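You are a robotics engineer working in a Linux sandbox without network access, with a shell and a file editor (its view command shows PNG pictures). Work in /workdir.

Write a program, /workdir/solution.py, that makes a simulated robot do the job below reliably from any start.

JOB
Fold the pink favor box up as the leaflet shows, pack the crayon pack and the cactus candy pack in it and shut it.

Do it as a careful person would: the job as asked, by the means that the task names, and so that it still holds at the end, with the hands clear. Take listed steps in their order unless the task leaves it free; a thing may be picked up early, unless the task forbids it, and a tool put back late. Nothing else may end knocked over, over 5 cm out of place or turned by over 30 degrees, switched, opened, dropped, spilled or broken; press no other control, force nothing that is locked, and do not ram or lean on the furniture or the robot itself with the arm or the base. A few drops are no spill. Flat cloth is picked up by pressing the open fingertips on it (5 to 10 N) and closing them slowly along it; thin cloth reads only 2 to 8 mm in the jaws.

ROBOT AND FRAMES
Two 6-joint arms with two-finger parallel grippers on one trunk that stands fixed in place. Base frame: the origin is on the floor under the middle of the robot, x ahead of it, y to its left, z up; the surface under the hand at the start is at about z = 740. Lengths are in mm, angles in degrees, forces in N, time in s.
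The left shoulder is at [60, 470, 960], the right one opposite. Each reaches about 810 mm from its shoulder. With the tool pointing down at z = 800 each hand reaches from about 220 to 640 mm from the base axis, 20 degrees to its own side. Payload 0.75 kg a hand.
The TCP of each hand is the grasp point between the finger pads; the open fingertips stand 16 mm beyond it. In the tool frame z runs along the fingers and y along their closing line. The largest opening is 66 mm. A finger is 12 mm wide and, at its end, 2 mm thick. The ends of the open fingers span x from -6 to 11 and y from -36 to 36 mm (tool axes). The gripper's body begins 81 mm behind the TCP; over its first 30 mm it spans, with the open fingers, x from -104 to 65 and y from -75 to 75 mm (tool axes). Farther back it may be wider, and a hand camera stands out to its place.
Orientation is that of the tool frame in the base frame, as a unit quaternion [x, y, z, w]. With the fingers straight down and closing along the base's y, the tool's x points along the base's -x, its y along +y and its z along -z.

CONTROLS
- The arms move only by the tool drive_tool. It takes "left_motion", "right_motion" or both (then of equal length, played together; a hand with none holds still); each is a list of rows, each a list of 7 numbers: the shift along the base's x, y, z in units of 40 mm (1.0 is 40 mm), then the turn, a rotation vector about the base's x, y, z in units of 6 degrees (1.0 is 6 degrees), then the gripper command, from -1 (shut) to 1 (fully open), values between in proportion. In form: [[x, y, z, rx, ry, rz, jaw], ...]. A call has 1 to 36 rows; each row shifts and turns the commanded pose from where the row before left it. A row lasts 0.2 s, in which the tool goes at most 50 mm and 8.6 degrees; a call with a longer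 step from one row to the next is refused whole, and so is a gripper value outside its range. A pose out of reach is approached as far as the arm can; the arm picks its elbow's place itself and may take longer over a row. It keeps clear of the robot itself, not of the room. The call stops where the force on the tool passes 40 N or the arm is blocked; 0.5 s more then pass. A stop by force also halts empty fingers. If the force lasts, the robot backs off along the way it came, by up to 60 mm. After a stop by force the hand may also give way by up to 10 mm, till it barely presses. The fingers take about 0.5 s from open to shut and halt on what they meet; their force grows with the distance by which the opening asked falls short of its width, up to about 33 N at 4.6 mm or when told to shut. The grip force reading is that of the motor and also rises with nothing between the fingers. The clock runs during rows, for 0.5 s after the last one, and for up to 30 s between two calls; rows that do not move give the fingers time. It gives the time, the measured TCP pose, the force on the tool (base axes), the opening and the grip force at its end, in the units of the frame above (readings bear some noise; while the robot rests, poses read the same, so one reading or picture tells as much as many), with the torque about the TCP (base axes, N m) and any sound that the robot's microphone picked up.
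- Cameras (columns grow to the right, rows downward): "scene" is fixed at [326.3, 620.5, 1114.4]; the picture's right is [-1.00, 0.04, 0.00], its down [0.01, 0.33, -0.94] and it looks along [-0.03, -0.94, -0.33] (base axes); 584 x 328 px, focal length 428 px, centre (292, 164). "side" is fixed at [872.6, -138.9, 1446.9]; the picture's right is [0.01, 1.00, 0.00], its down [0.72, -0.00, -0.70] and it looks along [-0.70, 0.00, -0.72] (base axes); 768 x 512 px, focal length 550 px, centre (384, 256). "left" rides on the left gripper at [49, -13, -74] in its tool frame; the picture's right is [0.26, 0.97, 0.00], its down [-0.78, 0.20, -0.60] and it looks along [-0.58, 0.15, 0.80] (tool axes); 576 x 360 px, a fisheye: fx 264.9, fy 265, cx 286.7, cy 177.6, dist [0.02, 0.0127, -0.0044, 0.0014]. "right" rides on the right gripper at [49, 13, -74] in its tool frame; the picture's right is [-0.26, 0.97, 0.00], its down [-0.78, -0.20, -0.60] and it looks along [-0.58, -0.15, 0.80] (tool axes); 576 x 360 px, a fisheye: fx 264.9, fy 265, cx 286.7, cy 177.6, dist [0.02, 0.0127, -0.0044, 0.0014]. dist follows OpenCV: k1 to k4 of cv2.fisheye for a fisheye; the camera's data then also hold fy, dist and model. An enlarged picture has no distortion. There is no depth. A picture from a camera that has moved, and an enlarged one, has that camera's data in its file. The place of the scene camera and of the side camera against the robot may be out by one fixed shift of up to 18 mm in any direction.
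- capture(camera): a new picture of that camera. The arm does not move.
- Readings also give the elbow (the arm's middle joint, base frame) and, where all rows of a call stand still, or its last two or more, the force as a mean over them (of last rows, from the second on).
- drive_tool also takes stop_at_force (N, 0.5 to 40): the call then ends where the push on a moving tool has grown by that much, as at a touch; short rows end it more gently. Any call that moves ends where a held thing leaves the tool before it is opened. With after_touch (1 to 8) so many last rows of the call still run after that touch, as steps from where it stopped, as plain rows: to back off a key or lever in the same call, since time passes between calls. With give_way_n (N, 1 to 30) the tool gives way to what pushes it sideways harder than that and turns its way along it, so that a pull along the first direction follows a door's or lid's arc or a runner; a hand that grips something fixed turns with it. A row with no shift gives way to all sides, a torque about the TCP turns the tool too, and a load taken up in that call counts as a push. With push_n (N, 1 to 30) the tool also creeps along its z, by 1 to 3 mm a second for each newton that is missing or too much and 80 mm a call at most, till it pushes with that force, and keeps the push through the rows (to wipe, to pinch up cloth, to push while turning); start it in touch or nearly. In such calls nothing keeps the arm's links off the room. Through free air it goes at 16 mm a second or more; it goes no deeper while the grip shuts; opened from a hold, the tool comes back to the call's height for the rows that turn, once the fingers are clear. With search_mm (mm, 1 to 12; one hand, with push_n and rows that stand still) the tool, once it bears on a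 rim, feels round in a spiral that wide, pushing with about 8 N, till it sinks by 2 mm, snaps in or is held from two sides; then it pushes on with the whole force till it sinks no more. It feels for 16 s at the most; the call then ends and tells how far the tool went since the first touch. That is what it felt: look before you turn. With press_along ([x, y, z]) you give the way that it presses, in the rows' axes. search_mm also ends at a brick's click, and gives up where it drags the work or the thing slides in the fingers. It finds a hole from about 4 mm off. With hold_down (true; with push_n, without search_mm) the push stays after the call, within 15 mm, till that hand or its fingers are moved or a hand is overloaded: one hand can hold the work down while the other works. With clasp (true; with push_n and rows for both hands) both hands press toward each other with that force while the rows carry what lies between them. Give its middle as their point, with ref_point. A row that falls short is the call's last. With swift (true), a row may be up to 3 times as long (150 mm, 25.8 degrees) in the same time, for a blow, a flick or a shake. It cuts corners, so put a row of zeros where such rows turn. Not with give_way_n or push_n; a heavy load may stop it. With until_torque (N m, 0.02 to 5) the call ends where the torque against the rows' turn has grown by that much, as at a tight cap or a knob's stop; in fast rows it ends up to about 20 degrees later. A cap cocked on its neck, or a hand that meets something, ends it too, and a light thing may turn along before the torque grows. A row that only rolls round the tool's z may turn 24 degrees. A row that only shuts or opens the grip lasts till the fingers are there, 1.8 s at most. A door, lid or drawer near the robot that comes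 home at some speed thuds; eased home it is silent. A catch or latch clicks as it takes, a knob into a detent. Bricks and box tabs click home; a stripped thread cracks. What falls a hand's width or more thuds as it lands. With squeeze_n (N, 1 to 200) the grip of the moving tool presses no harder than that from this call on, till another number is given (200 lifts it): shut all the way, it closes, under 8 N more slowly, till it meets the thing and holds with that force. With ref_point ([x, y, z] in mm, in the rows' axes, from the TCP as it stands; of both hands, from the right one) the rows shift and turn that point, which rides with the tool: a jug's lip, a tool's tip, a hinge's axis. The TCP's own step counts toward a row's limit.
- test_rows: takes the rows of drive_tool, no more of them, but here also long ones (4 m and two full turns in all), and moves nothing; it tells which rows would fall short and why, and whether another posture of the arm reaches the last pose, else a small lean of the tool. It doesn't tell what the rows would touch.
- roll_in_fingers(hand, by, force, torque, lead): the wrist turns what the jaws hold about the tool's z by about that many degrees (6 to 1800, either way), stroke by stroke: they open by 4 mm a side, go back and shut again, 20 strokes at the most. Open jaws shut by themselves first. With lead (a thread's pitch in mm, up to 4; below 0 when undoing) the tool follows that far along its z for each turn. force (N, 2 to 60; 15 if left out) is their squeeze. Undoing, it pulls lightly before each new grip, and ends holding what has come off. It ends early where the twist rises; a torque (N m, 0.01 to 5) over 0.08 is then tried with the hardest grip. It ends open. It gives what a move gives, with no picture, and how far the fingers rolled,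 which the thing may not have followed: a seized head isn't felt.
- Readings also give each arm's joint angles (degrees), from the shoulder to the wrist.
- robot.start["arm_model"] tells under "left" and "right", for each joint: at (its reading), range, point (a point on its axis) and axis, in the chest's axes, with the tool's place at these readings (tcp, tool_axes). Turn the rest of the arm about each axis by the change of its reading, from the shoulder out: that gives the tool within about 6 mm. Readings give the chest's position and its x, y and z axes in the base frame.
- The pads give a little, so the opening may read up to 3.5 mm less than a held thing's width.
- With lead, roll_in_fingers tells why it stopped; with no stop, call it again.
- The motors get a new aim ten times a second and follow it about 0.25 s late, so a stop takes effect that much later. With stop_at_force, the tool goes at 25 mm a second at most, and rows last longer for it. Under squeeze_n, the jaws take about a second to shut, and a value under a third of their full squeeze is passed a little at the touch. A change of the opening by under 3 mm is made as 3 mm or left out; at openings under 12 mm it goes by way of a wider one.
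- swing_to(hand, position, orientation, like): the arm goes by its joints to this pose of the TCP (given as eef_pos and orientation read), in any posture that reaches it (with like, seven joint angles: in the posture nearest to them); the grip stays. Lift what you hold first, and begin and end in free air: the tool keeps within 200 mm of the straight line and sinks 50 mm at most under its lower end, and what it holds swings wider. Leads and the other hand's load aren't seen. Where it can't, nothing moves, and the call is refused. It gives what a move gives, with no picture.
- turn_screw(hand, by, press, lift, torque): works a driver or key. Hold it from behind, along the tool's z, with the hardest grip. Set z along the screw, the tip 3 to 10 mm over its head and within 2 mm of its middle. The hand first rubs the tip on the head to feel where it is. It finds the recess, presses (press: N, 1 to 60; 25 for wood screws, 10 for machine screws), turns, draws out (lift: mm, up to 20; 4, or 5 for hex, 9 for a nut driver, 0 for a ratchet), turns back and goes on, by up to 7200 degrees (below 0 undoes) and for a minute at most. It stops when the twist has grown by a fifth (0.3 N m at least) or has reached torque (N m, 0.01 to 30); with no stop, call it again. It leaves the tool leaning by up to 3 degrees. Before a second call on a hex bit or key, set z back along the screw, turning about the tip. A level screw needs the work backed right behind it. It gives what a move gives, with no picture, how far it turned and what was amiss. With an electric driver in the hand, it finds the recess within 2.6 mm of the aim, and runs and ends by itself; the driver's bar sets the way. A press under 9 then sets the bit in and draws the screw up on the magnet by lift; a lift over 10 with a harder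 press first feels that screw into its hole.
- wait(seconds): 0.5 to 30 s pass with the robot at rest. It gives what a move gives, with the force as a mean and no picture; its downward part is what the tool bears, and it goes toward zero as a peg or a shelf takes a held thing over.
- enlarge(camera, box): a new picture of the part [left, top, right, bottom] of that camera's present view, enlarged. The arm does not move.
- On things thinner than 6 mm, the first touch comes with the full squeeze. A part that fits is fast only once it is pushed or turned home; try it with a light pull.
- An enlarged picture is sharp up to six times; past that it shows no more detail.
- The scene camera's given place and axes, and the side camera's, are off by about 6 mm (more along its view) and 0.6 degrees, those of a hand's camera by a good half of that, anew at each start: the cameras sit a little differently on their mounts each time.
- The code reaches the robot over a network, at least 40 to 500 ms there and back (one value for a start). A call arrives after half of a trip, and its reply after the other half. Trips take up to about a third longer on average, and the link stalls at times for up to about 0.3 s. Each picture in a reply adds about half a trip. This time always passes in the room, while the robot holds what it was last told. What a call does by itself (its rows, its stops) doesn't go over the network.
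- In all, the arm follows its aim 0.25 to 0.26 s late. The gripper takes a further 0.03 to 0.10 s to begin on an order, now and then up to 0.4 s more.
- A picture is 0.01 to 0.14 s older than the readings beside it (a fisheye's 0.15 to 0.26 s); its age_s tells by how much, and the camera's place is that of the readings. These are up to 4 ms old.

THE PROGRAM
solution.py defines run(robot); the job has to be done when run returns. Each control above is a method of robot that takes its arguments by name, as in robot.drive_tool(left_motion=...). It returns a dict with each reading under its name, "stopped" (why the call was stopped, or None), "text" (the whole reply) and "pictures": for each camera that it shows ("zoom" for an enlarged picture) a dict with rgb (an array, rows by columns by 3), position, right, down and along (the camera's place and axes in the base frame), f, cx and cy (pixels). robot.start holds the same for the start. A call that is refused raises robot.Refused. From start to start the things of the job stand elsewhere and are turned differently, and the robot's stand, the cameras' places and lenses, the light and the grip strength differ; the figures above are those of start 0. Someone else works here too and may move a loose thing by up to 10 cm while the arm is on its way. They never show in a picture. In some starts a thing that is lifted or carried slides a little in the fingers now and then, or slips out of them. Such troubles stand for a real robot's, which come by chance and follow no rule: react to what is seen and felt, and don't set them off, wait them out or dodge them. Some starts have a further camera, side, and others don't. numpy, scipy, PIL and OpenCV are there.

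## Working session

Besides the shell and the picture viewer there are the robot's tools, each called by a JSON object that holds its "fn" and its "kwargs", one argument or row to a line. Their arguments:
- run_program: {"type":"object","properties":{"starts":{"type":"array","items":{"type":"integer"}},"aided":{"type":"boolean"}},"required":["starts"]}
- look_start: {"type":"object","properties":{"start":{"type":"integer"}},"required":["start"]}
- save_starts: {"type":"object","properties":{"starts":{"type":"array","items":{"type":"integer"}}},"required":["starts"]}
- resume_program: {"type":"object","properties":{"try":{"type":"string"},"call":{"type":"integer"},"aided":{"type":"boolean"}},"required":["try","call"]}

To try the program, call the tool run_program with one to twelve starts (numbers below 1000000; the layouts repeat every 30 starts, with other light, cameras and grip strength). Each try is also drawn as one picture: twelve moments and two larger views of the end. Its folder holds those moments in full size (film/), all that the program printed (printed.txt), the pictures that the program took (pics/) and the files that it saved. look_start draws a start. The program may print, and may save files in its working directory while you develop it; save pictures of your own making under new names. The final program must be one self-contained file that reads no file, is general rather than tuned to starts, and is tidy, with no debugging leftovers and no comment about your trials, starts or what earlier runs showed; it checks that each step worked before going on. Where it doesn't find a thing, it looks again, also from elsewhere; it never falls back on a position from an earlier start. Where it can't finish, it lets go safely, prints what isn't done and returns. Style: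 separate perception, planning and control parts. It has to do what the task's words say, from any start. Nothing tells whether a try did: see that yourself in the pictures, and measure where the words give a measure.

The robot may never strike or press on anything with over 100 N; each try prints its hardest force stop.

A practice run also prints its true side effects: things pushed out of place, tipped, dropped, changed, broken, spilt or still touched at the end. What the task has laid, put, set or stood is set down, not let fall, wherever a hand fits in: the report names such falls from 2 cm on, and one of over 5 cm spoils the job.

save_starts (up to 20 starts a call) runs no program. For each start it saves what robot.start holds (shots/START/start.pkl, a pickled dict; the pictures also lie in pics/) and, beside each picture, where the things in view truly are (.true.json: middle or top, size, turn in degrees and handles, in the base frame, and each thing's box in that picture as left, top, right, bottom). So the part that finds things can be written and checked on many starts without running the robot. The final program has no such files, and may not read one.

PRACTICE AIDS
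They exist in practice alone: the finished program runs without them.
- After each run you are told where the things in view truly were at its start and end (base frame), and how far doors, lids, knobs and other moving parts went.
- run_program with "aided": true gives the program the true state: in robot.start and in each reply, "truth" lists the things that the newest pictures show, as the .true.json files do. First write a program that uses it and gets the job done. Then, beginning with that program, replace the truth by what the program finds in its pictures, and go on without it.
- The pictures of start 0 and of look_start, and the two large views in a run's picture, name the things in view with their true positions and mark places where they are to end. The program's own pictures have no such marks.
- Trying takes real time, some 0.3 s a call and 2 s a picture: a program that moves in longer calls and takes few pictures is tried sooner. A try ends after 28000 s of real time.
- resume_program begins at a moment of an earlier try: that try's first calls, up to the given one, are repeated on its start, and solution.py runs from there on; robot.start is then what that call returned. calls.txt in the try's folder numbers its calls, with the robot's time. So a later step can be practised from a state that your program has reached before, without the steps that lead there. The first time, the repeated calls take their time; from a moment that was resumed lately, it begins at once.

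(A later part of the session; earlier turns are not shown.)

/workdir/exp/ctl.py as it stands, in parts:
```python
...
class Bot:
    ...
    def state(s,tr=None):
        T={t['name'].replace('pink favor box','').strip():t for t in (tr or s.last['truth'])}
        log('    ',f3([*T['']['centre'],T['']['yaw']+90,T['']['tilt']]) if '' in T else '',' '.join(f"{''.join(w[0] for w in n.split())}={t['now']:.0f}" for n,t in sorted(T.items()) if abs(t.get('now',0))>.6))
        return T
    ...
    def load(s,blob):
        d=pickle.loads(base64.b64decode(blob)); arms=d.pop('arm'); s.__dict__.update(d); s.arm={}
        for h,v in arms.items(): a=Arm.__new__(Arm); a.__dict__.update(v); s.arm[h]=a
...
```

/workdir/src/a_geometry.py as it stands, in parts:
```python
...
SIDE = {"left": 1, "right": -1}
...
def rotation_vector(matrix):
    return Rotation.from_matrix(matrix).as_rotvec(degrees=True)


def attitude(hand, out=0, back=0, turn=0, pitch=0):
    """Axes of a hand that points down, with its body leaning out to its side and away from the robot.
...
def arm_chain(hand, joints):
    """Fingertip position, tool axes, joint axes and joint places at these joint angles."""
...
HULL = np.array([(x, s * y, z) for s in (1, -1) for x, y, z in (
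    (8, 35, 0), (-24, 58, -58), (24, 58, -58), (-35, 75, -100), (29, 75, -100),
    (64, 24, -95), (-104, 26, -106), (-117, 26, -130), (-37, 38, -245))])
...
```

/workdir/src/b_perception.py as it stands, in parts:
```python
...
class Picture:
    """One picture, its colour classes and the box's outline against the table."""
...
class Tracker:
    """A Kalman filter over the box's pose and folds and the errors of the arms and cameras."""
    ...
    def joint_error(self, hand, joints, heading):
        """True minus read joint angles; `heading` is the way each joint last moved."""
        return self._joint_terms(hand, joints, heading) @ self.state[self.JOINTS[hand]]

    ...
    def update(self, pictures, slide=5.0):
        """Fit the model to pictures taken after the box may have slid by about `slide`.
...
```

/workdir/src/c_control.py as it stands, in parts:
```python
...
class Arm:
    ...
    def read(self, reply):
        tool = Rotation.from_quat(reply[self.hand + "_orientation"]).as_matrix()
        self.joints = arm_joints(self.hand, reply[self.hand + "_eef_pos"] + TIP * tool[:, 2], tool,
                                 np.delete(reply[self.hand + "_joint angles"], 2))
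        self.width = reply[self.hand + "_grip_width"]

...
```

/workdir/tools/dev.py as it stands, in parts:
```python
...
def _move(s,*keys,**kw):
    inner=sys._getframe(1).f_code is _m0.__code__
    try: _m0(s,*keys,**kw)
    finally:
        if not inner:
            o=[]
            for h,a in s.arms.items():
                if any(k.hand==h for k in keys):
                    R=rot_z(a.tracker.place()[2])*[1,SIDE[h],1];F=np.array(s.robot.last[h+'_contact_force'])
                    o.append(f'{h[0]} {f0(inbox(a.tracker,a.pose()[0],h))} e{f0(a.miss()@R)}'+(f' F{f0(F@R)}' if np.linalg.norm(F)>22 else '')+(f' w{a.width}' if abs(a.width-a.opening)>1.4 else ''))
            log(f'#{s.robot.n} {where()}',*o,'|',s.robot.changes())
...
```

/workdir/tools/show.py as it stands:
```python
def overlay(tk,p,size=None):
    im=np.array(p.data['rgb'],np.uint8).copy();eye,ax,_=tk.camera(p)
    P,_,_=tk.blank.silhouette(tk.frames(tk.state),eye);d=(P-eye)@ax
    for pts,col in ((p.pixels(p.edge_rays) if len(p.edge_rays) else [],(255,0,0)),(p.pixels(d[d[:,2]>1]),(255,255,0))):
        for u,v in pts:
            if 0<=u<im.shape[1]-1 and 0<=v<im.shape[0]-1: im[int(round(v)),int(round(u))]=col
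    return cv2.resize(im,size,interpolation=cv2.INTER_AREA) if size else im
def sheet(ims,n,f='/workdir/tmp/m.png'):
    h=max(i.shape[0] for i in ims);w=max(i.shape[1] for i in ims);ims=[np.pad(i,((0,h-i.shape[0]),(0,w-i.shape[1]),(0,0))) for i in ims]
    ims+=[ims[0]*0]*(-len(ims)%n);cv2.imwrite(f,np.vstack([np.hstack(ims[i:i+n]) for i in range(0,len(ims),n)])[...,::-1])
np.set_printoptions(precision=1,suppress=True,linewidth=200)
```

{"fn": "run_program", "kwargs": {
  "starts": [0,10,14],
  "aided": true
}}

```text
start 0: the program ran to its end; ended at 117 s after 73 calls; force stops 0; side effects: favor box front is still touched; picture: runs/057_start0/film.png
truly, at the start (base frame, mm): pink favor box middle [247.0, -71.0, 741.0], turned -92.0 degrees; crayon pack middle [419.0, 97.0, 749.0], turned 40.0 degrees; pink favor box inside top [251.0, -72.0, 743.0], turned -92.0 degrees; cactus candy pack middle [391.0, -376.0, 750.0], turned -105.0 degrees; pink favor box left back ear middle [333.0, 36.0, 741.0], turned to 0.0 degrees (shut 90.0, open 0.0); pink favor box left lid wing middle [417.0, 20.0, 741.0], turned to 0.0 degrees (shut 90.0, open 0.0); pink favor box back wall middle [331.0, -74.0, 741.0], turned to -0.0 degrees (shut 90.0, open 0.0); pink favor box lid middle [413.0, -77.0, 741.0], turned to -0.0 degrees (shut 90.0, open 0.0); pink favor box left outer wall middle [250.0, 45.0, 741.0], turned to -0.0 degrees (shut 90.0, open 0.0); pink favor box left wall top middle [251.0, 75.0, 741.0], turned to 0.0 degrees (shut 90.0, open 0.0); pink favor box left inner wall middle [252.0, 106.0, 741.0], turned to 0.0 degrees (shut 90.0, open 0.0); pink favor box tuck flap middle [492.0, -79.0, 741.0], turned to -0.0 degrees (shut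 90.0, open 0.0); pink favor box right lid wing middle [411.0, -174.0, 741.0], turned to 0.0 degrees (shut 90.0, open 0.0); pink favor box right back ear middle [326.0, -184.0, 741.0], turned to 0.0 degrees (shut 90.0, open 0.0); pink favor box left front ear middle [168.0, 41.0, 741.0], turned to -0.0 degrees (shut 90.0, open 0.0); pink favor box front wall middle [163.0, -69.0, 741.0], turned to 0.0 degrees (shut 90.0, open 0.0)
truly, at the end (base frame, mm): pink favor box middle [311.0, -37.0, 742.0], turned -90.0 degrees; crayon pack middle [501.0, 386.0, 749.0], turned 30.0 degrees; pink favor box inside top [315.0, -37.0, 743.0], turned -90.0 degrees; cactus candy pack middle [391.0, -376.0, 750.0], turned -105.0 degrees; pink favor box front wall middle [227.0, -38.0, 741.0], turned to 0.0 degrees (shut 90.0, open 0.0); pink favor box right lid wing middle [479.0, -133.0, 746.0], turned to 13.3 degrees (shut 90.0, open 0.0); pink favor box right front ear middle [229.0, -147.0, 742.0], turned to 0.0 degrees (shut 90.0, open 0.0); pink favor box right back ear middle [394.0, -147.0, 742.0], turned to 0.1 degrees (shut 90.0, open 0.0); pink favor box right outer wall middle [311.0, -153.0, 742.0], turned to 0.1 degrees (shut 90.0, open 0.0); pink favor box lid middle [477.0, -37.0, 742.0], turned to 0.0 degrees (shut 90.0, open 0.0); pink favor box right wall top middle [311.0, -184.0, 742.0], turned to 0.3 degrees (shut 90.0, open 0.0); pink favor box left front ear middle [228.0, 72.0, 742.0], turned to 0.0 degrees (shut 90.0, open 0.0); pink favor box tuck flap middle [556.0, -37.0, 742.0], turned to 0.3 degrees (shut 90.0, open 0.0); pink favor box back wall middle [395.0, -37.0, 742.0], turned to -0.0 degrees (shut 90.0, open 0.0); pink favor box left outer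 wall middle [310.0, 79.0, 742.0], turned to 0.0 degrees (shut 90.0, open 0.0); pink favor box right inner wall middle [311.0, -215.0, 742.0], turned to 0.0 degrees (shut 90.0, open 0.0)
truly, parts that move: pink favor box left back ear turns from 90 (shut) to 0 (open) degrees: 0 at the start, 0 to 0.1 on the way, 0.1 at the end; pink favor box left lid wing turns from 90 (shut) to 0 (open) degrees: 0 at the start, 0 to 0.1 on the way, 0.1 at the end; pink favor box back wall turns from 90 (shut) to 0 (open) degrees: -0 at the start, -0 to -0 on the way, -0 at the end; pink favor box lid turns from 90 (shut) to 0 (open) degrees: -0 at the start, -0 to -0 on the way, 0 at the end; pink favor box left outer wall turns from 90 (shut) to 0 (open) degrees: -0 at the start, -0 to -0 on the way, 0 at the end; pink favor box left wall top turns from 90 (shut) to 0 (open) degrees: 0 at the start, 0 to 0.5 on the way, 0.5 at the end; pink favor box left inner wall turns from 90 (shut) to 0 (open) degrees: 0 at the start, 0 to 0 on the way, 0 at the end; pink favor box tuck flap turns from 90 (shut) to 0 (open) degrees: -0 at the start, -0 to 0.3 on the way, 0.3 at the end
4 crease_walls a pose was out of reach

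start 10: the program ran to its end; ended at 99 s after 46 calls; force stops 1, the hardest at 46 N; side effects: favor box right side is still touched; picture: runs/057_start10/film.png
truly, at the start (base frame, mm): pink favor box middle [332.0, -176.0, 741.0], turned -100.0 degrees; crayon pack middle [406.0, 276.0, 749.0], turned -173.0 degrees; pink favor box inside top [336.0, -177.0, 743.0], turned -100.0 degrees; cactus candy pack middle [527.0, -366.0, 750.0], turned 71.0 degrees; pink favor box right back ear middle [394.0, -299.0, 741.0], turned to 0.0 degrees (shut 90.0, open 0.0); pink favor box right lid wing middle [480.0, -302.0, 741.0], turned to 0.0 degrees (shut 90.0, open 0.0); pink favor box left inner wall middle [364.0, -2.0, 741.0], turned to 0.0 degrees (shut 90.0, open 0.0); pink favor box left front ear middle [270.0, -54.0, 741.0], turned to -0.0 degrees (shut 90.0, open 0.0); pink favor box left wall top middle [358.0, -32.0, 741.0], turned to 0.0 degrees (shut 90.0, open 0.0); pink favor box right inner wall middle [300.0, -351.0, 741.0], turned to 0.0 degrees (shut 90.0, open 0.0); pink favor box right wall top middle [306.0, -321.0, 741.0], turned to 0.0 degrees (shut 90.0, open 0.0); pink favor box left outer wall middle [353.0, -62.0, 741.0], turned to -0.0 degrees (shut 90.0, open 0.0); pink favor box right outer wall middle [311.0, -291.0, 741.0], turned to -0.0 degrees (shut 90.0, open 0.0); pink favor box lid middle [496.0, -206.0, 741.0], turned to -0.0 degrees (shut 90.0, open 0.0); pink favor box back wall middle [415.0, -192.0, 741.0], turned to -0.0 degrees (shut 90.0, open 0.0); pink favor box left back ear middle [433.0, -83.0, 741.0], turned to 0.0 degrees (shut 90.0, open 0.0)
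truly, at the end (base frame, mm): pink favor box middle [331.0, -175.0, 742.0], turned -101.0 degrees; crayon pack middle [503.0, 385.0, 749.0], turned -151.0 degrees; pink favor box inside top [335.0, -176.0, 743.0], turned -101.0 degrees; cactus candy pack middle [492.0, -384.0, 750.0], turned -30.0 degrees; pink favor box right outer wall middle [309.0, -289.0, 741.0], turned to -0.0 degrees (shut 90.0, open 0.0); pink favor box left outer wall middle [353.0, -61.0, 742.0], turned to -0.0 degrees (shut 90.0, open 0.0); pink favor box left wall top middle [359.0, -31.0, 742.0], turned to 0.3 degrees (shut 90.0, open 0.0); pink favor box right wall top middle [303.0, -319.0, 742.0], turned to 0.7 degrees (shut 90.0, open 0.0); pink favor box left inner wall middle [364.0, -1.0, 742.0], turned to -0.0 degrees (shut 90.0, open 0.0); pink favor box right inner wall middle [297.0, -349.0, 742.0], turned to -0.0 degrees (shut 90.0, open 0.0); pink favor box left front ear middle [270.0, -52.0, 742.0], turned to 0.0 degrees (shut 90.0, open 0.0); pink favor box right front ear middle [229.0, -267.0, 742.0], turned to 0.0 degrees (shut 90.0, open 0.0); pink favor box right back ear middle [391.0, -298.0, 742.0], turned to 0.0 degrees (shut 90.0, open 0.0); pink favor box left back ear middle [433.0, -83.0, 742.0], turned to 0.0 degrees (shut 90.0, open 0.0); pink favor box front wall middle [249.0, -159.0, 742.0], turned to 0.0 degrees (shut 90.0, open 0.0); pink favor box back wall middle [414.0, -191.0, 742.0], turned to -0.0 degrees (shut 90.0, open 0.0)
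truly, parts that move: pink favor box right back ear turns from 90 (shut) to 0 (open) degrees: 0 at the start, 0 to 0 on the way, 0 at the end; pink favor box right lid wing turns from 90 (shut) to 0 (open) degrees: 0 at the start, 0 to 0 on the way, 0 at the end; pink favor box left inner wall turns from 90 (shut) to 0 (open) degrees: 0 at the start, 0 to 0 on the way, -0 at the end; pink favor box left front ear turns from 90 (shut) to 0 (open) degrees: -0 at the start, -0 to -0 on the way, 0 at the end; pink favor box left wall top turns from 90 (shut) to 0 (open) degrees: 0 at the start, 0 to 0.3 on the way, 0.3 at the end; pink favor box right inner wall turns from 90 (shut) to 0 (open) degrees: 0 at the start, 0 to 0 on the way, -0 at the end; pink favor box right wall top turns from 90 (shut) to 0 (open) degrees: 0 at the start, 0 to 0.7 on the way, 0.7 at the end; pink favor box left outer wall turns from 90 (shut) to 0 (open) degrees: -0 at the start, -0 to -0 on the way, -0 at the end
2 straighten stopped in row 5 (right hand): the force on the tool passed

start 14: the program ran to its end; ended at 129 s after 72 calls; force stops 0; side effects: none; picture: runs/057_start14/film.png
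truly, at the start (base frame, mm): pink favor box middle [350.0, -52.0, 741.0], turned -129.0 degrees; crayon pack middle [540.0, 237.0, 749.0], turned 146.0 degrees; pink favor box inside top [353.0, -55.0, 743.0], turned -129.0 degrees; cactus candy pack middle [335.0, -287.0, 750.0], turned 41.0 degrees; pink favor box right back ear middle [346.0, -189.0, 741.0], turned to 0.0 degrees (shut 90.0, open 0.0); pink favor box right lid wing middle [420.0, -233.0, 741.0], turned to 0.0 degrees (shut 90.0, open 0.0); pink favor box back wall middle [416.0, -105.0, 741.0], turned to -0.0 degrees (shut 90.0, open 0.0); pink favor box right outer wall middle [277.0, -142.0, 741.0], turned to -0.0 degrees (shut 90.0, open 0.0); pink favor box right wall top middle [258.0, -167.0, 741.0], turned to 0.0 degrees (shut 90.0, open 0.0); pink favor box lid middle [480.0, -157.0, 741.0], turned to -0.0 degrees (shut 90.0, open 0.0); pink favor box right inner wall middle [239.0, -190.0, 741.0], turned to 0.0 degrees (shut 90.0, open 0.0); pink favor box front wall middle [285.0, 0.0, 741.0], turned to 0.0 degrees (shut 90.0, open 0.0); pink favor box tuck flap middle [541.0, -206.0, 741.0], turned to -0.0 degrees (shut 90.0, open 0.0); pink favor box left front ear middle [355.0, 85.0, 741.0], turned to -0.0 degrees (shut 90.0, open 0.0); pink favor box right front ear middle [217.0, -86.0, 741.0], turned to -0.0 degrees (shut 90.0, open 0.0); pink favor box left lid wing middle [542.0, -82.0, 741.0], turned to 0.0 degrees (shut 90.0, open 0.0)
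truly, at the end (base frame, mm): pink favor box middle [322.0, -10.0, 742.0], turned -93.0 degrees; crayon pack middle [500.0, 389.0, 749.0], turned 29.0 degrees; pink favor box inside top [326.0, -10.0, 743.0], turned -93.0 degrees; cactus candy pack middle [502.0, -384.0, 750.0], turned 152.0 degrees; pink favor box right outer wall middle [315.0, -126.0, 742.0], turned to 0.0 degrees (shut 90.0, open 0.0); pink favor box left outer wall middle [329.0, 106.0, 742.0], turned to -0.0 degrees (shut 90.0, open 0.0); pink favor box right wall top middle [313.0, -157.0, 742.0], turned to 0.6 degrees (shut 90.0, open 0.0); pink favor box left wall top middle [330.0, 137.0, 742.0], turned to 0.4 degrees (shut 90.0, open 0.0); pink favor box right inner wall middle [311.0, -187.0, 742.0], turned to 0.0 degrees (shut 90.0, open 0.0); pink favor box left inner wall middle [332.0, 167.0, 742.0], turned to 0.0 degrees (shut 90.0, open 0.0); pink favor box left front ear middle [246.0, 104.0, 742.0], turned to 0.0 degrees (shut 90.0, open 0.0); pink favor box right back ear middle [398.0, -124.0, 742.0], turned to 0.0 degrees (shut 90.0, open 0.0); pink favor box right front ear middle [233.0, -115.0, 742.0], turned to 0.0 degrees (shut 90.0, open 0.0); pink favor box left back ear middle [411.0, 95.0, 742.0], turned to 0.0 degrees (shut 90.0, open 0.0); pink favor box front wall middle [238.0, -5.0, 742.0], turned to 0.0 degrees (shut 90.0, open 0.0); pink favor box back wall middle [406.0, -15.0, 742.0], turned to -0.0 degrees (shut 90.0, open 0.0)
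truly, parts that move: pink favor box right back ear turns from 90 (shut) to 0 (open) degrees: 0 at the start, 0 to 0 on the way, 0 at the end; pink favor box right lid wing turns from 90 (shut) to 0 (open) degrees: 0 at the start, 0 to 0 on the way, 0 at the end; pink favor box back wall turns from 90 (shut) to 0 (open) degrees: -0 at the start, -0 to -0 on the way, -0 at the end; pink favor box right outer wall turns from 90 (shut) to 0 (open) degrees: -0 at the start, -0.1 to -0 on the way, 0 at the end; pink favor box right wall top turns from 90 (shut) to 0 (open) degrees: 0 at the start, 0 to 0.6 on the way, 0.6 at the end; pink favor box lid turns from 90 (shut) to 0 (open) degrees: -0 at the start, -0 to -0 on the way, -0 at the end; pink favor box right inner wall turns from 90 (shut) to 0 (open) degrees: 0 at the start, 0 to 0 on the way, 0 at the end; pink favor box front wall turns from 90 (shut) to 0 (open) degrees: 0 at the start, 0 to 0 on the way, 0 at the end
2 straighten the blank does not follow the fingers
```

```bash
cd /workdir; ls -d runs/* | tail -3; cat $(ls -d runs/* | tail -3 | head -1)/log.txt | cut -c1-170; grep -h "^END\|^==" $(ls -d runs/* | tail -2 | sed 's/$/\/log.txt/')
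```

```text
runs/057_start0
runs/057_start10
runs/057_start14
== 0 survey call 0 t=0 real=0
  LOOK2 2340/0.98 d -29,9,-1 -22,-18,-4 box 3,4,1 | box=247,-71,-2 cra=419,97,749,40,0 cac=391,-376,750,-105,0
#3 survey+8 l 74,206,243 e-1,1,3 r 83,135,240 e0,1,0 | 
  LOOK6 2195/0.97 d 0,1,0 3,1,4 box -1,1,1 | 
#7 survey+8 l 78,157,115 e-1,4,5 r 83,79,108 e-3,3,-2 | 
  LOOK10 1653/0.98 d -1,1,-1 -1,0,0 box -2,0,0 | 
#11 survey+8 l 75,209,91 e-4,0,1 r 86,131,89 e-2,0,-1 | 
  LOOK14 1716/0.98 d 0,0,0 3,1,0 box -1,2,0 | 
#15 survey+8 l 79,170,92 e0,1,2 r 86,93,90 e-1,1,0 | 
  LOOK18 1884/0.98 d -2,0,1 1,0,2 box 1,1,0 | 
#19 survey+8 l 74,181,120 e-2,2,0 r 83,102,120 e-3,1,0 | 
  LOOK22 2283/0.97 d 1,1,0 0,-1,0 box 1,0,0 | 
== 1 make_room call 22 t=26 real=42
#23 pick+20 l 177,188,106 e-3,2,-1 | 
#26 pick+27 l 166,173,34 e-1,0,-1 | 
#27 pick+28 l 165,174,4 e-3,0,-3 w45.5 | 
#28 make_room+10 l 232,464,19 e-5,1,-3 w45.5 | cra=495,387,765,30,1
#29 make_room+12 l -10,191,117 e0,1,2 | cra=501,386,749,30,0
== 2 straighten call 29 t=48 real=67
#30 slide+19 l -1,119,60 e-1,4,0 r 0,118,61 e0,3,1 | 
  LOOK33 2045/0.96 d 1,-2,0 2,2,0 box 1,1,0 | 
#35 slide+19 l -5,118,62 e-4,3,2 r -1,117,58 e-2,2,-2 | 
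#36 slide+21 l -2,119,16 e-2,4,1 w27.7 r -1,117,15 e-1,2,0 | 
#37 slide+22 l -3,122,4 e-3,7,1 F-7,12,22 r -2,119,3 e-2,4,0 | 
#38 slide+28 l 49,174,56 e-3,3,-5 w63.9 r 58,62,56 e-1,4,-4 w64.1 | box=297,-26,-2
  LOOK41 2221/0.96 d 4,10,1 9,-9,-2 box 1,1,0 | 
#42 slide+21 l 0,115,17 e0,0,2 w40.1 r 0,115,17 e0,0,2 | 
#43 slide+22 l -3,120,4 e-3,5,3 F-5,9,28 w20.7 r -1,116,2 e-1,1,0 | 
#44 slide+28 l 2,129,55 e-2,4,-5 w64.6 r 10,108,55 e0,3,-4 w64.3 | box=304,-22,-1
  LOOK47 2054/0.97 d -2,6,0 4,-6,0 box 0,1,0 | 
== 3 pry_wing call 47 t=77 real=114
#48 pry_wing+6 l 177,61,44 e-1,1,-1 w64.6 r 177,98,50 e-1,1,0 w64.3 | 
  LOOK51 1782/0.97 d -3,0,-1 -2,-2,0 box 1,0,-1 | 
#53 pry_wing+6 l 177,63,42 e-2,3,-4 w64.6 r 178,96,51 e0,0,1 w64.3 | 
#55 pry_wing+8 l 174,57,12 e-5,-2,0 w64.6 r 178,97,15 e0,1,-1 w64.3 | 
#56 pry_wing+9 r 176,97,5 e-2,1,-2 w64.1 | 
#57 pry_wing+10 l 174,58,7 e-5,-2,3 F-6,0,22 w64.4 | 
#58 pry_wing+12 l 179,51,7 e0,13,2 F-16,17,28 w64.4 r 177,95,5 e-1,5,0 F-17,18,8 | box=308,-28,-1
#59 pry_wing+13 r 184,87,29 e6,22,-12 F-13,23,6 | rw=33 box=311,-32,0
#60 pry_wing+14 l 172,41,43 e-6,3,-11 w64.6 r 167,119,76 e-1,-1,-5 w64.3 | rw=13 box=310,-36,0
  LOOK63 1870/0.98 d -7,10,0 -10,-9,0 box 2,-1,0 rw=13~1(13) | 
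== 4 crease_walls call 63 t=101 real=151
#64 crease_wall+5 l -41,21,68 e-1,1,-2 w64.6 r 172,142,86 e0,0,-1 w64.3 | 
#65 crease_wall+7 l -70,-28,41 e-1,2,1 w64.6 r 170,121,52 e-2,0,0 w64.3 | 
  LOOK68 1836/0.96 d 2,0,1 -1,1,-1 box 2,-1,0 | 
#70 crease_wall+7 l -70,-28,40 e-1,2,0 w64.6 r 173,121,52 e1,-1,0 w64.3 | 
#72 crease_wall+8 l -71,-27,3 e-2,3,-8 w64.4 r 171,114,33 e-1,0,1 w64.3 | 
  !! {'left hand out of reach, approached as far as the arm can': "row 5 (row 5: the arm would meet the robot's body; short by 3.0 mm and 0.0 degrees)"}
#73 crease_wall+9 l -70,-29,4 e0,0,0 F4,-12,33 w63.7 | 
  SETBACK a pose was out of reach
END t=117 real=170 
== 0 survey call 0 t=0 real=0
== 1 make_room call 22 t=29 real=45
== 2 straighten call 37 t=84 real=111
END t=99 real=131 
== 0 survey call 0 t=0 real=0
== 1 make_room call 22 t=25 real=40
== 2 straighten call 36 t=75 real=101
END t=128 real=188 
```

```bash
cd /workdir; sed -i 's/if abs(a.width-a.opening)>1.4/if abs(a.width-a.opening)>(1.4 if a.opening<60 else 3)/' tools/dev.py; for s in 10 14; do sed -n '/== 1/,$p' runs/057_start$s/log.txt | sed -E 's/ w6[3-6]\.[0-9]//g' | cut -c1-150; done
```

```text
== 1 make_room call 22 t=29 real=45
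#23 pick+20 l 6,456,109 e-4,-2,2 | 
#26 pick+27 l -9,461,35 e-2,0,0 | 
#27 pick+28 l -12,462,6 e-4,1,-1 w45.6 | cra=405,280,749,-173,0
#28 make_room+10 l 63,578,23 e-4,-3,1 w45.6 | cra=497,382,765,-151,1
#29 make_room+12 l -11,193,114 e-1,3,-1 | cra=503,385,749,-151,0
#31 pick+20 r 226,132,104 e-1,0,-3 | 
#33 pick+27 r 224,152,35 e-1,0,0 | 
#34 pick+28 r 224,155,6 e-1,3,-1 w49.1 | cac=525,-365,750,71,0
#36 make_room+10 r 194,180,18 e-2,2,-4 w49.1 | box=330,-175,-11 cac=491,-387,761,-31,1
#37 make_room+12 r -10,190,120 e0,0,5 | cac=492,-384,750,-30,0
== 2 straighten call 37 t=84 real=111
#38 slide+19 l -3,121,56 e-3,6,-4 r -2,117,61 e-2,2,1 | 
  LOOK41 2212/0.98 d 0,2,1 4,0,1 box 5,-1,1 | 
#43 slide+19 l 1,114,60 e1,-1,0 r -1,116,61 e0,1,2 | 
#44 slide+21 l -2,116,13 e-2,1,-2 w38.8 r 0,116,15 e0,1,0 w39.1 | 
#45 slide+22 l -3,120,2 e-3,5,0 F-3,6,22 w16.2 r -3,121,4 e-3,6,2 F-1,9,31 w17.8 | 
  !! {'stopped': 'stopped in row 5 (right hand): the force on the tool passed its limit at 46 N (the readings are from after the stop); the commanded 
#46 slide+28 l -2,125,1 e0,0,0 w0.0 r -2,124,4 e0,0,0 w11.2 | 
  SETBACK stopped in row 5 (right hand): the force on the tool passed its limit at 46 N (the reading
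END t=99 real=131 
== 1 make_room call 22 t=25 real=40
#23 pick+20 l -57,336,106 e-3,-3,-1 | 
#26 pick+27 l -26,341,35 e2,0,0 | 
#27 pick+28 l -29,345,5 e1,1,-2 w45.6 | cra=541,240,749,146,0
#28 make_room+10 l -160,430,19 e-2,-3,-3 w45.6 | cra=497,388,764,30,2
#29 make_room+12 l -11,190,114 e-1,0,-1 | cra=500,389,749,29,0
#30 pick+20 r 129,210,109 e-2,-1,2 | 
#33 pick+27 r 134,195,34 e0,0,-1 | 
#34 pick+28 r 134,196,6 e0,1,-1 w49.4 | 
#35 make_room+10 r 325,167,20 e-3,2,-2 w49.4 | cac=497,-384,763,151,2
#36 make_room+12 r -9,190,117 e1,0,2 | cac=502,-384,750,152,0
== 2 straighten call 36 t=75 real=101
#37 slide+19 l -2,117,57 e-2,2,-3 r 1,118,59 e1,3,-1 | 
  LOOK40 2254/0.99 d -1,3,-3 1,0,0 box 0,1,0 | 
#42 slide+19 l 3,114,62 e2,0,2 r 0,115,60 e0,0,0 | 
#43 slide+21 l -1,114,15 e-1,-1,0 w39.1 r 0,117,14 e0,2,-1 w38.4 | 
#44 slide+22 l -4,119,3 e-4,4,2 F-12,3,22 w16.0 r 2,121,4 e2,6,2 F2,8,28 w15.6 | 
#45 slide+28 l -123,96,57 e-2,0,-2 r 26,85,57 e2,2,-3 | box=339,-9,-17
  LOOK48 2200/0.98 d -54,-21,1 16,8,0 box 0,1,-1 | 
#49 slide+21 l -2,116,15 e-2,1,0 w39.9 r -1,115,16 e-1,0,1 w40.7 | 
#50 slide+22 l 0,121,4 e0,6,2 F-7,7,28 w13.7 r 0,121,4 e0,6,3 F1,7,29 w17.9 | 
#51 slide+28 l -54,97,58 e0,1,-1 r 15,126,57 e0,2,-2 | box=323,-11,-9
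  LOOK54 2220/0.98 d -25,-7,0 14,5,0 box -1,1,0 | 
#55 slide+21 l 1,115,16 e1,0,1 w25.1 r -2,114,16 e-2,-1,1 w28.1 | 
#56 slide+22 l 0,123,3 e0,8,1 F-13,16,26 r 0,122,3 e0,7,2 F-2,12,29 w3.0 | 
#57 slide+28 l -24,108,58 e0,1,-2 r 14,122,57 e1,2,-2 | box=323,-8,-6
  LOOK60 2207/0.98 d -18,-9,0 6,8,0 box 0,1,0 | 
#61 slide+21 l -1,115,16 e-1,0,1 w40.3 r 0,114,17 e0,-1,2 w40.7 | 
#62 slide+22 l 1,120,4 e1,5,2 F-6,10,26 w19.4 r -1,119,4 e-1,4,3 F-6,11,31 w19.8 | 
#63 slide+28 l -18,105,59 e0,0,-1 r 6,125,58 e0,1,-2 | box=323,-7,-4
  LOOK66 2237/0.98 d -15,-10,0 3,10,0 box 0,1,0 | 
#67 slide+21 l 0,116,15 e0,1,0 w36.9 r 1,115,16 e1,0,1 w37.6 | 
#68 slide+22 l 0,122,4 e0,7,2 F-6,10,23 w16.0 r 0,119,4 e0,4,3 F-3,11,27 w14.4 | 
#69 slide+28 l -15,104,59 e-1,-1,0 r 2,126,58 e-1,1,-2 | box=322,-10,-3
  LOOK72 2268/0.99 d -12,-7,0 3,6,0 box -1,1,-1 | 
  SETBACK the blank does not follow the fingers
END t=128 real=188 
```

```bash
cd /workdir; cat src/a_geometry.py > solution.py; cat >> solution.py <<'E'

def run(robot):
    r=robot.start;h='left';p0=np.array(r[h+'_eef_pos']);R0=Rotation.from_quat(r[h+'_orientation']).as_matrix()
    def ok(x,z,lean,w):
        rows=[];p,R=p0,R0
        for q,A in (((350,-40,800),attitude(h,0,0,lean[2]/2)),((350,-40,800),attitude(h,*lean)),((x,-40,740+z),attitude(h,*lean))):
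            t=np.array(q)-16*A[:,2];rows.append([*((t-p)/40),*(rotation_vector(A@R.T)/6),w/33-1]);p,R=t,A
        a=robot.test_rows(left_motion=np.round(rows,2).tolist());return 'body' not in a['text']
    for lean,w in [((0,0,180,p),66) for p in (0,8,16,24)]+[((25,0,90),40),((6,0,0),0),((6,20,0),0),((0,-10,-90),66),((0,0,180,-12),66)]:
        o=[]
        for z in (-25,-10,5):
            lo,hi=150,350
            while hi-lo>4:
                m=(lo+hi)/2
                if ok(m,z,lean,w): hi=m
                else: lo=m
            hull=np.array([hi,0,740+z])+HULL@attitude(h,*lean).T;d=np.linalg.norm(np.maximum(hull[:,::2]-(150,833),0),axis=1)
            o.append('%.0f(%.0f@%d)'%(hi,d.min(),d.argmin()%9))
        print(lean,*o)
E
```

```text
(no output)
```

{"fn": "run_program", "kwargs": {
  "starts": [0],
  "aided": true
}}

```text
start 0: the program ran to its end; ended at 38 s after 162 calls; force stops 0; side effects: none; picture: runs/058_start0/film.png
truly, at the start (base frame, mm): pink favor box middle [247.0, -71.0, 741.0], turned -92.0 degrees; crayon pack middle [419.0, 97.0, 749.0], turned 40.0 degrees; pink favor box inside top [251.0, -72.0, 743.0], turned -92.0 degrees; cactus candy pack middle [391.0, -376.0, 750.0], turned -105.0 degrees; pink favor box left back ear middle [333.0, 36.0, 741.0], turned to 0.0 degrees (shut 90.0, open 0.0); pink favor box left lid wing middle [417.0, 20.0, 741.0], turned to 0.0 degrees (shut 90.0, open 0.0); pink favor box back wall middle [331.0, -74.0, 741.0], turned to -0.0 degrees (shut 90.0, open 0.0); pink favor box lid middle [413.0, -77.0, 741.0], turned to -0.0 degrees (shut 90.0, open 0.0); pink favor box left outer wall middle [250.0, 45.0, 741.0], turned to -0.0 degrees (shut 90.0, open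 0.0); pink favor box left wall top middle [251.0, 75.0, 741.0], turned to 0.0 degrees (shut 90.0, open 0.0); pink favor box left inner wall middle [252.0, 106.0, 741.0], turned to 0.0 degrees (shut 90.0, open 0.0); pink favor box tuck flap middle [492.0, -79.0, 741.0], turned to -0.0 degrees (shut 90.0, open 0.0); pink favor box right lid wing middle [411.0, -174.0, 741.0], turned to 0.0 degrees (shut 90.0, open 0.0); pink favor box right back ear middle [326.0, -184.0, 741.0], turned to 0.0 degrees (shut 90.0, open 0.0); pink favor box left front ear middle [168.0, 41.0, 741.0], turned to -0.0 degrees (shut 90.0, open 0.0); pink favor box front wall middle [163.0, -69.0, 741.0], turned to 0.0 degrees (shut 90.0, open 0.0)
truly, at the end (base frame, mm): pink favor box middle [247.0, -71.0, 741.0], turned -92.0 degrees; crayon pack middle [419.0, 97.0, 749.0], turned 40.0 degrees; pink favor box inside top [251.0, -72.0, 743.0], turned -92.0 degrees; cactus candy pack middle [391.0, -376.0, 750.0], turned -105.0 degrees; pink favor box left back ear middle [333.0, 36.0, 741.0], turned to 0.0 degrees (shut 90.0, open 0.0); pink favor box left lid wing middle [417.0, 20.0, 741.0], turned to 0.0 degrees (shut 90.0, open 0.0); pink favor box back wall middle [331.0, -74.0, 741.0], turned to -0.0 degrees (shut 90.0, open 0.0); pink favor box lid middle [413.0, -77.0, 741.0], turned to -0.0 degrees (shut 90.0, open 0.0); pink favor box left outer wall middle [250.0, 45.0, 741.0], turned to -0.0 degrees (shut 90.0, open 0.0); pink favor box left wall top middle [251.0, 75.0, 741.0], turned to 0.0 degrees (shut 90.0, open 0.0); pink favor box left inner wall middle [252.0, 106.0, 741.0], turned to 0.0 degrees (shut 90.0, open 0.0); pink favor box tuck flap middle [492.0, -79.0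, 741.0], turned to -0.0 degrees (shut 90.0, open 0.0); pink favor box right lid wing middle [411.0, -174.0, 741.0], turned to 0.0 degrees (shut 90.0, open 0.0); pink favor box right back ear middle [326.0, -184.0, 741.0], turned to 0.0 degrees (shut 90.0, open 0.0); pink favor box left front ear middle [168.0, 41.0, 741.0], turned to -0.0 degrees (shut 90.0, open 0.0); pink favor box front wall middle [163.0, -69.0, 741.0], turned to 0.0 degrees (shut 90.0, open 0.0)
truly, parts that move: pink favor box left back ear turns from 90 (shut) to 0 (open) degrees: 0 at the start, 0 to 0 on the way, 0 at the end; pink favor box left lid wing turns from 90 (shut) to 0 (open) degrees: 0 at the start, 0 to 0 on the way, 0 at the end; pink favor box back wall turns from 90 (shut) to 0 (open) degrees: -0 at the start, -0 to -0 on the way, -0 at the end; pink favor box lid turns from 90 (shut) to 0 (open) degrees: -0 at the start, -0 to -0 on the way, -0 at the end; pink favor box left outer wall turns from 90 (shut) to 0 (open) degrees: -0 at the start, -0 to -0 on the way, -0 at the end; pink favor box left wall top turns from 90 (shut) to 0 (open) degrees: 0 at the start, 0 to 0 on the way, 0 at the end; pink favor box left inner wall turns from 90 (shut) to 0 (open) degrees: 0 at the start, 0 to 0 on the way, 0 at the end; pink favor box tuck flap turns from 90 (shut) to 0 (open) degrees: -0 at the start, -0 to -0 on the way, -0 at the end
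(0, 0, 180, 0) 212(0@6) 203(3@6) 203(18@6)
(0, 0, 180, 8) 153(0@1) 153(0@1) 153(0@1)
(0, 0, 180, 16) 153(0@1) 153(0@1) 153(0@1)
(0, 0, 180, 24) 153(5@1) 153(5@1) 153(5@1)
(25, 0, 90) 250(25@3) 250(25@4) 247(22@4)
(6, 0, 0) 244(30@5) 238(24@5) 206(4@5)
(6, 20, 0) 203(25@5) 184(8@5) 184(21@5)
(0, -10, -90) 272(31@3) 272(31@3) 269(28@3)
(0, 0, 180, -12) 312(21@7) 300(9@7) 216(0@6)
```

```bash
cd /workdir; cat > tools/ld.py <<'E'
import os,glob,pickle,sys,time
os.environ['OMP_NUM_THREADS']='1'
exec(compile(''.join(open(f).read() for f in sorted(glob.glob('/workdir/src/*.py'))),'sol','exec'));exec(open('/workdir/tools/show.py').read())
def look(f):
    r=pickle.load(open(f,'rb'));tk=Tracker();tk.__dict__.update(r['before'])
    return r,tk,[Picture(c,dict(d,rgb=cv2.imdecode(d['png'],1)),p) for c,d,p in r['pics']]
E
python3 - <<'E'
exec(open('/workdir/tools/ld.py').read())
for s in (0,10,14):
    d=pickle.load(open(sorted(glob.glob(f'runs/057_start{s}/ck*'))[-1],'rb'));tk=Tracker();tk.__dict__.update(d['tracker'])
    for h in SIDE:
        q=d['arms'][h]['joints'];e=tk.joint_error(h,q,np.zeros(6));p,R=arm_chain(h,q)[:2]
        print(s,h,p,R[:,2]*57,arm_chain(h,q+e)[0],tk.state[tk.JOINTS[h]][:18],tk.state[tk.MOUNT[h]],d['arms'][h]['lag'][:6])
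E
```

```text
0 left [242.9 -63.2 744.2] [ -7.4  -0.  -56.5] [241.5 -65.8 743. ] [ 1.   0.1 -0.2 -2.  -1.3 -2.1  0.  -0.   0.2 -0.4 -0.6  0.  -0.  -0.  -0.1 -0.1 -0.  -0.1] [ 2.9  1.5  3.2 -0.1  0.  -0.1] [0.1 1.  0.2 0.1 0.2 0.1]
0 right [ 474.4 -145.6  769.1] [ -1.9  46.5 -33. ] [ 484.3 -150.7  773.7] [-1.2  0.2 -0.2  2.4  0.1 -0.5  0.  -0.   0.1 -0.1 -0.3  0.   0.   0.   0.  -0.  -0.  -0. ] [ 1.2  1.7 -0.5 -0.1  0.   0.1] [0.1 1.  0.4 0.2 0.2 0.1]
10 left [348.6 -57.8 740.8] [  2.5 -11.8 -55.7] [354.9 -52.6 740.8] [-1.9  0.8  0.   3.7  1.4  4.   0.  -0.  -0.3  0.1 -0.2  0.   0.  -0.   0.1  0.  -0.1  0. ] [ 2.  -4.6 -1.7  0.2 -0.1  0.3] [0.2 1.  0.4 0.2 0.2 0.1]
10 right [ 303.6 -301.2  743.5] [ -3.    4.6 -56.7] [ 311.1 -298.   744. ] [ 0.3 -0.3  0.2 -0.3 -2.5 -0.2  0.   0.   0.   0.1 -0.7  0.   0.1  0.1 -0.  -0.   0.   0. ] [ 2.8 -1.6 -3.6 -0.2 -0.   0. ] [0.1 1.  0.3 0.2 0.2 0.1]
14 left [318.  105.5 796.1] [  0.2  -3.4 -56.9] [316.  100.5 799.1] [-0.1 -1.   1.6  2.4 -2.2 -1.3  0.   0.  -0.1  0.1 -0.8  0.   0.1  0.  -0.  -0.1 -0.1  0.1] [-1.4  2.4  6.4  0.2  0.  -0.1] [0.1 1.1 0.4 0.1 0.2 0.2]
14 right [ 316.9 -126.6  797.1] [  1.9   5.5 -56.7] [ 314.9 -131.1  797.8] [-1.1 -0.1  0.2  2.5  1.  -0.2  0.  -0.   0.1 -0.2 -0.1  0.   0.1 -0.   0.  -0.1  0.  -0. ] [ 2.8  0.9 -4.4 -0.  -0.2 -0.2] [0.1 1.  0.3 0.1 0.2 0.2]
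```

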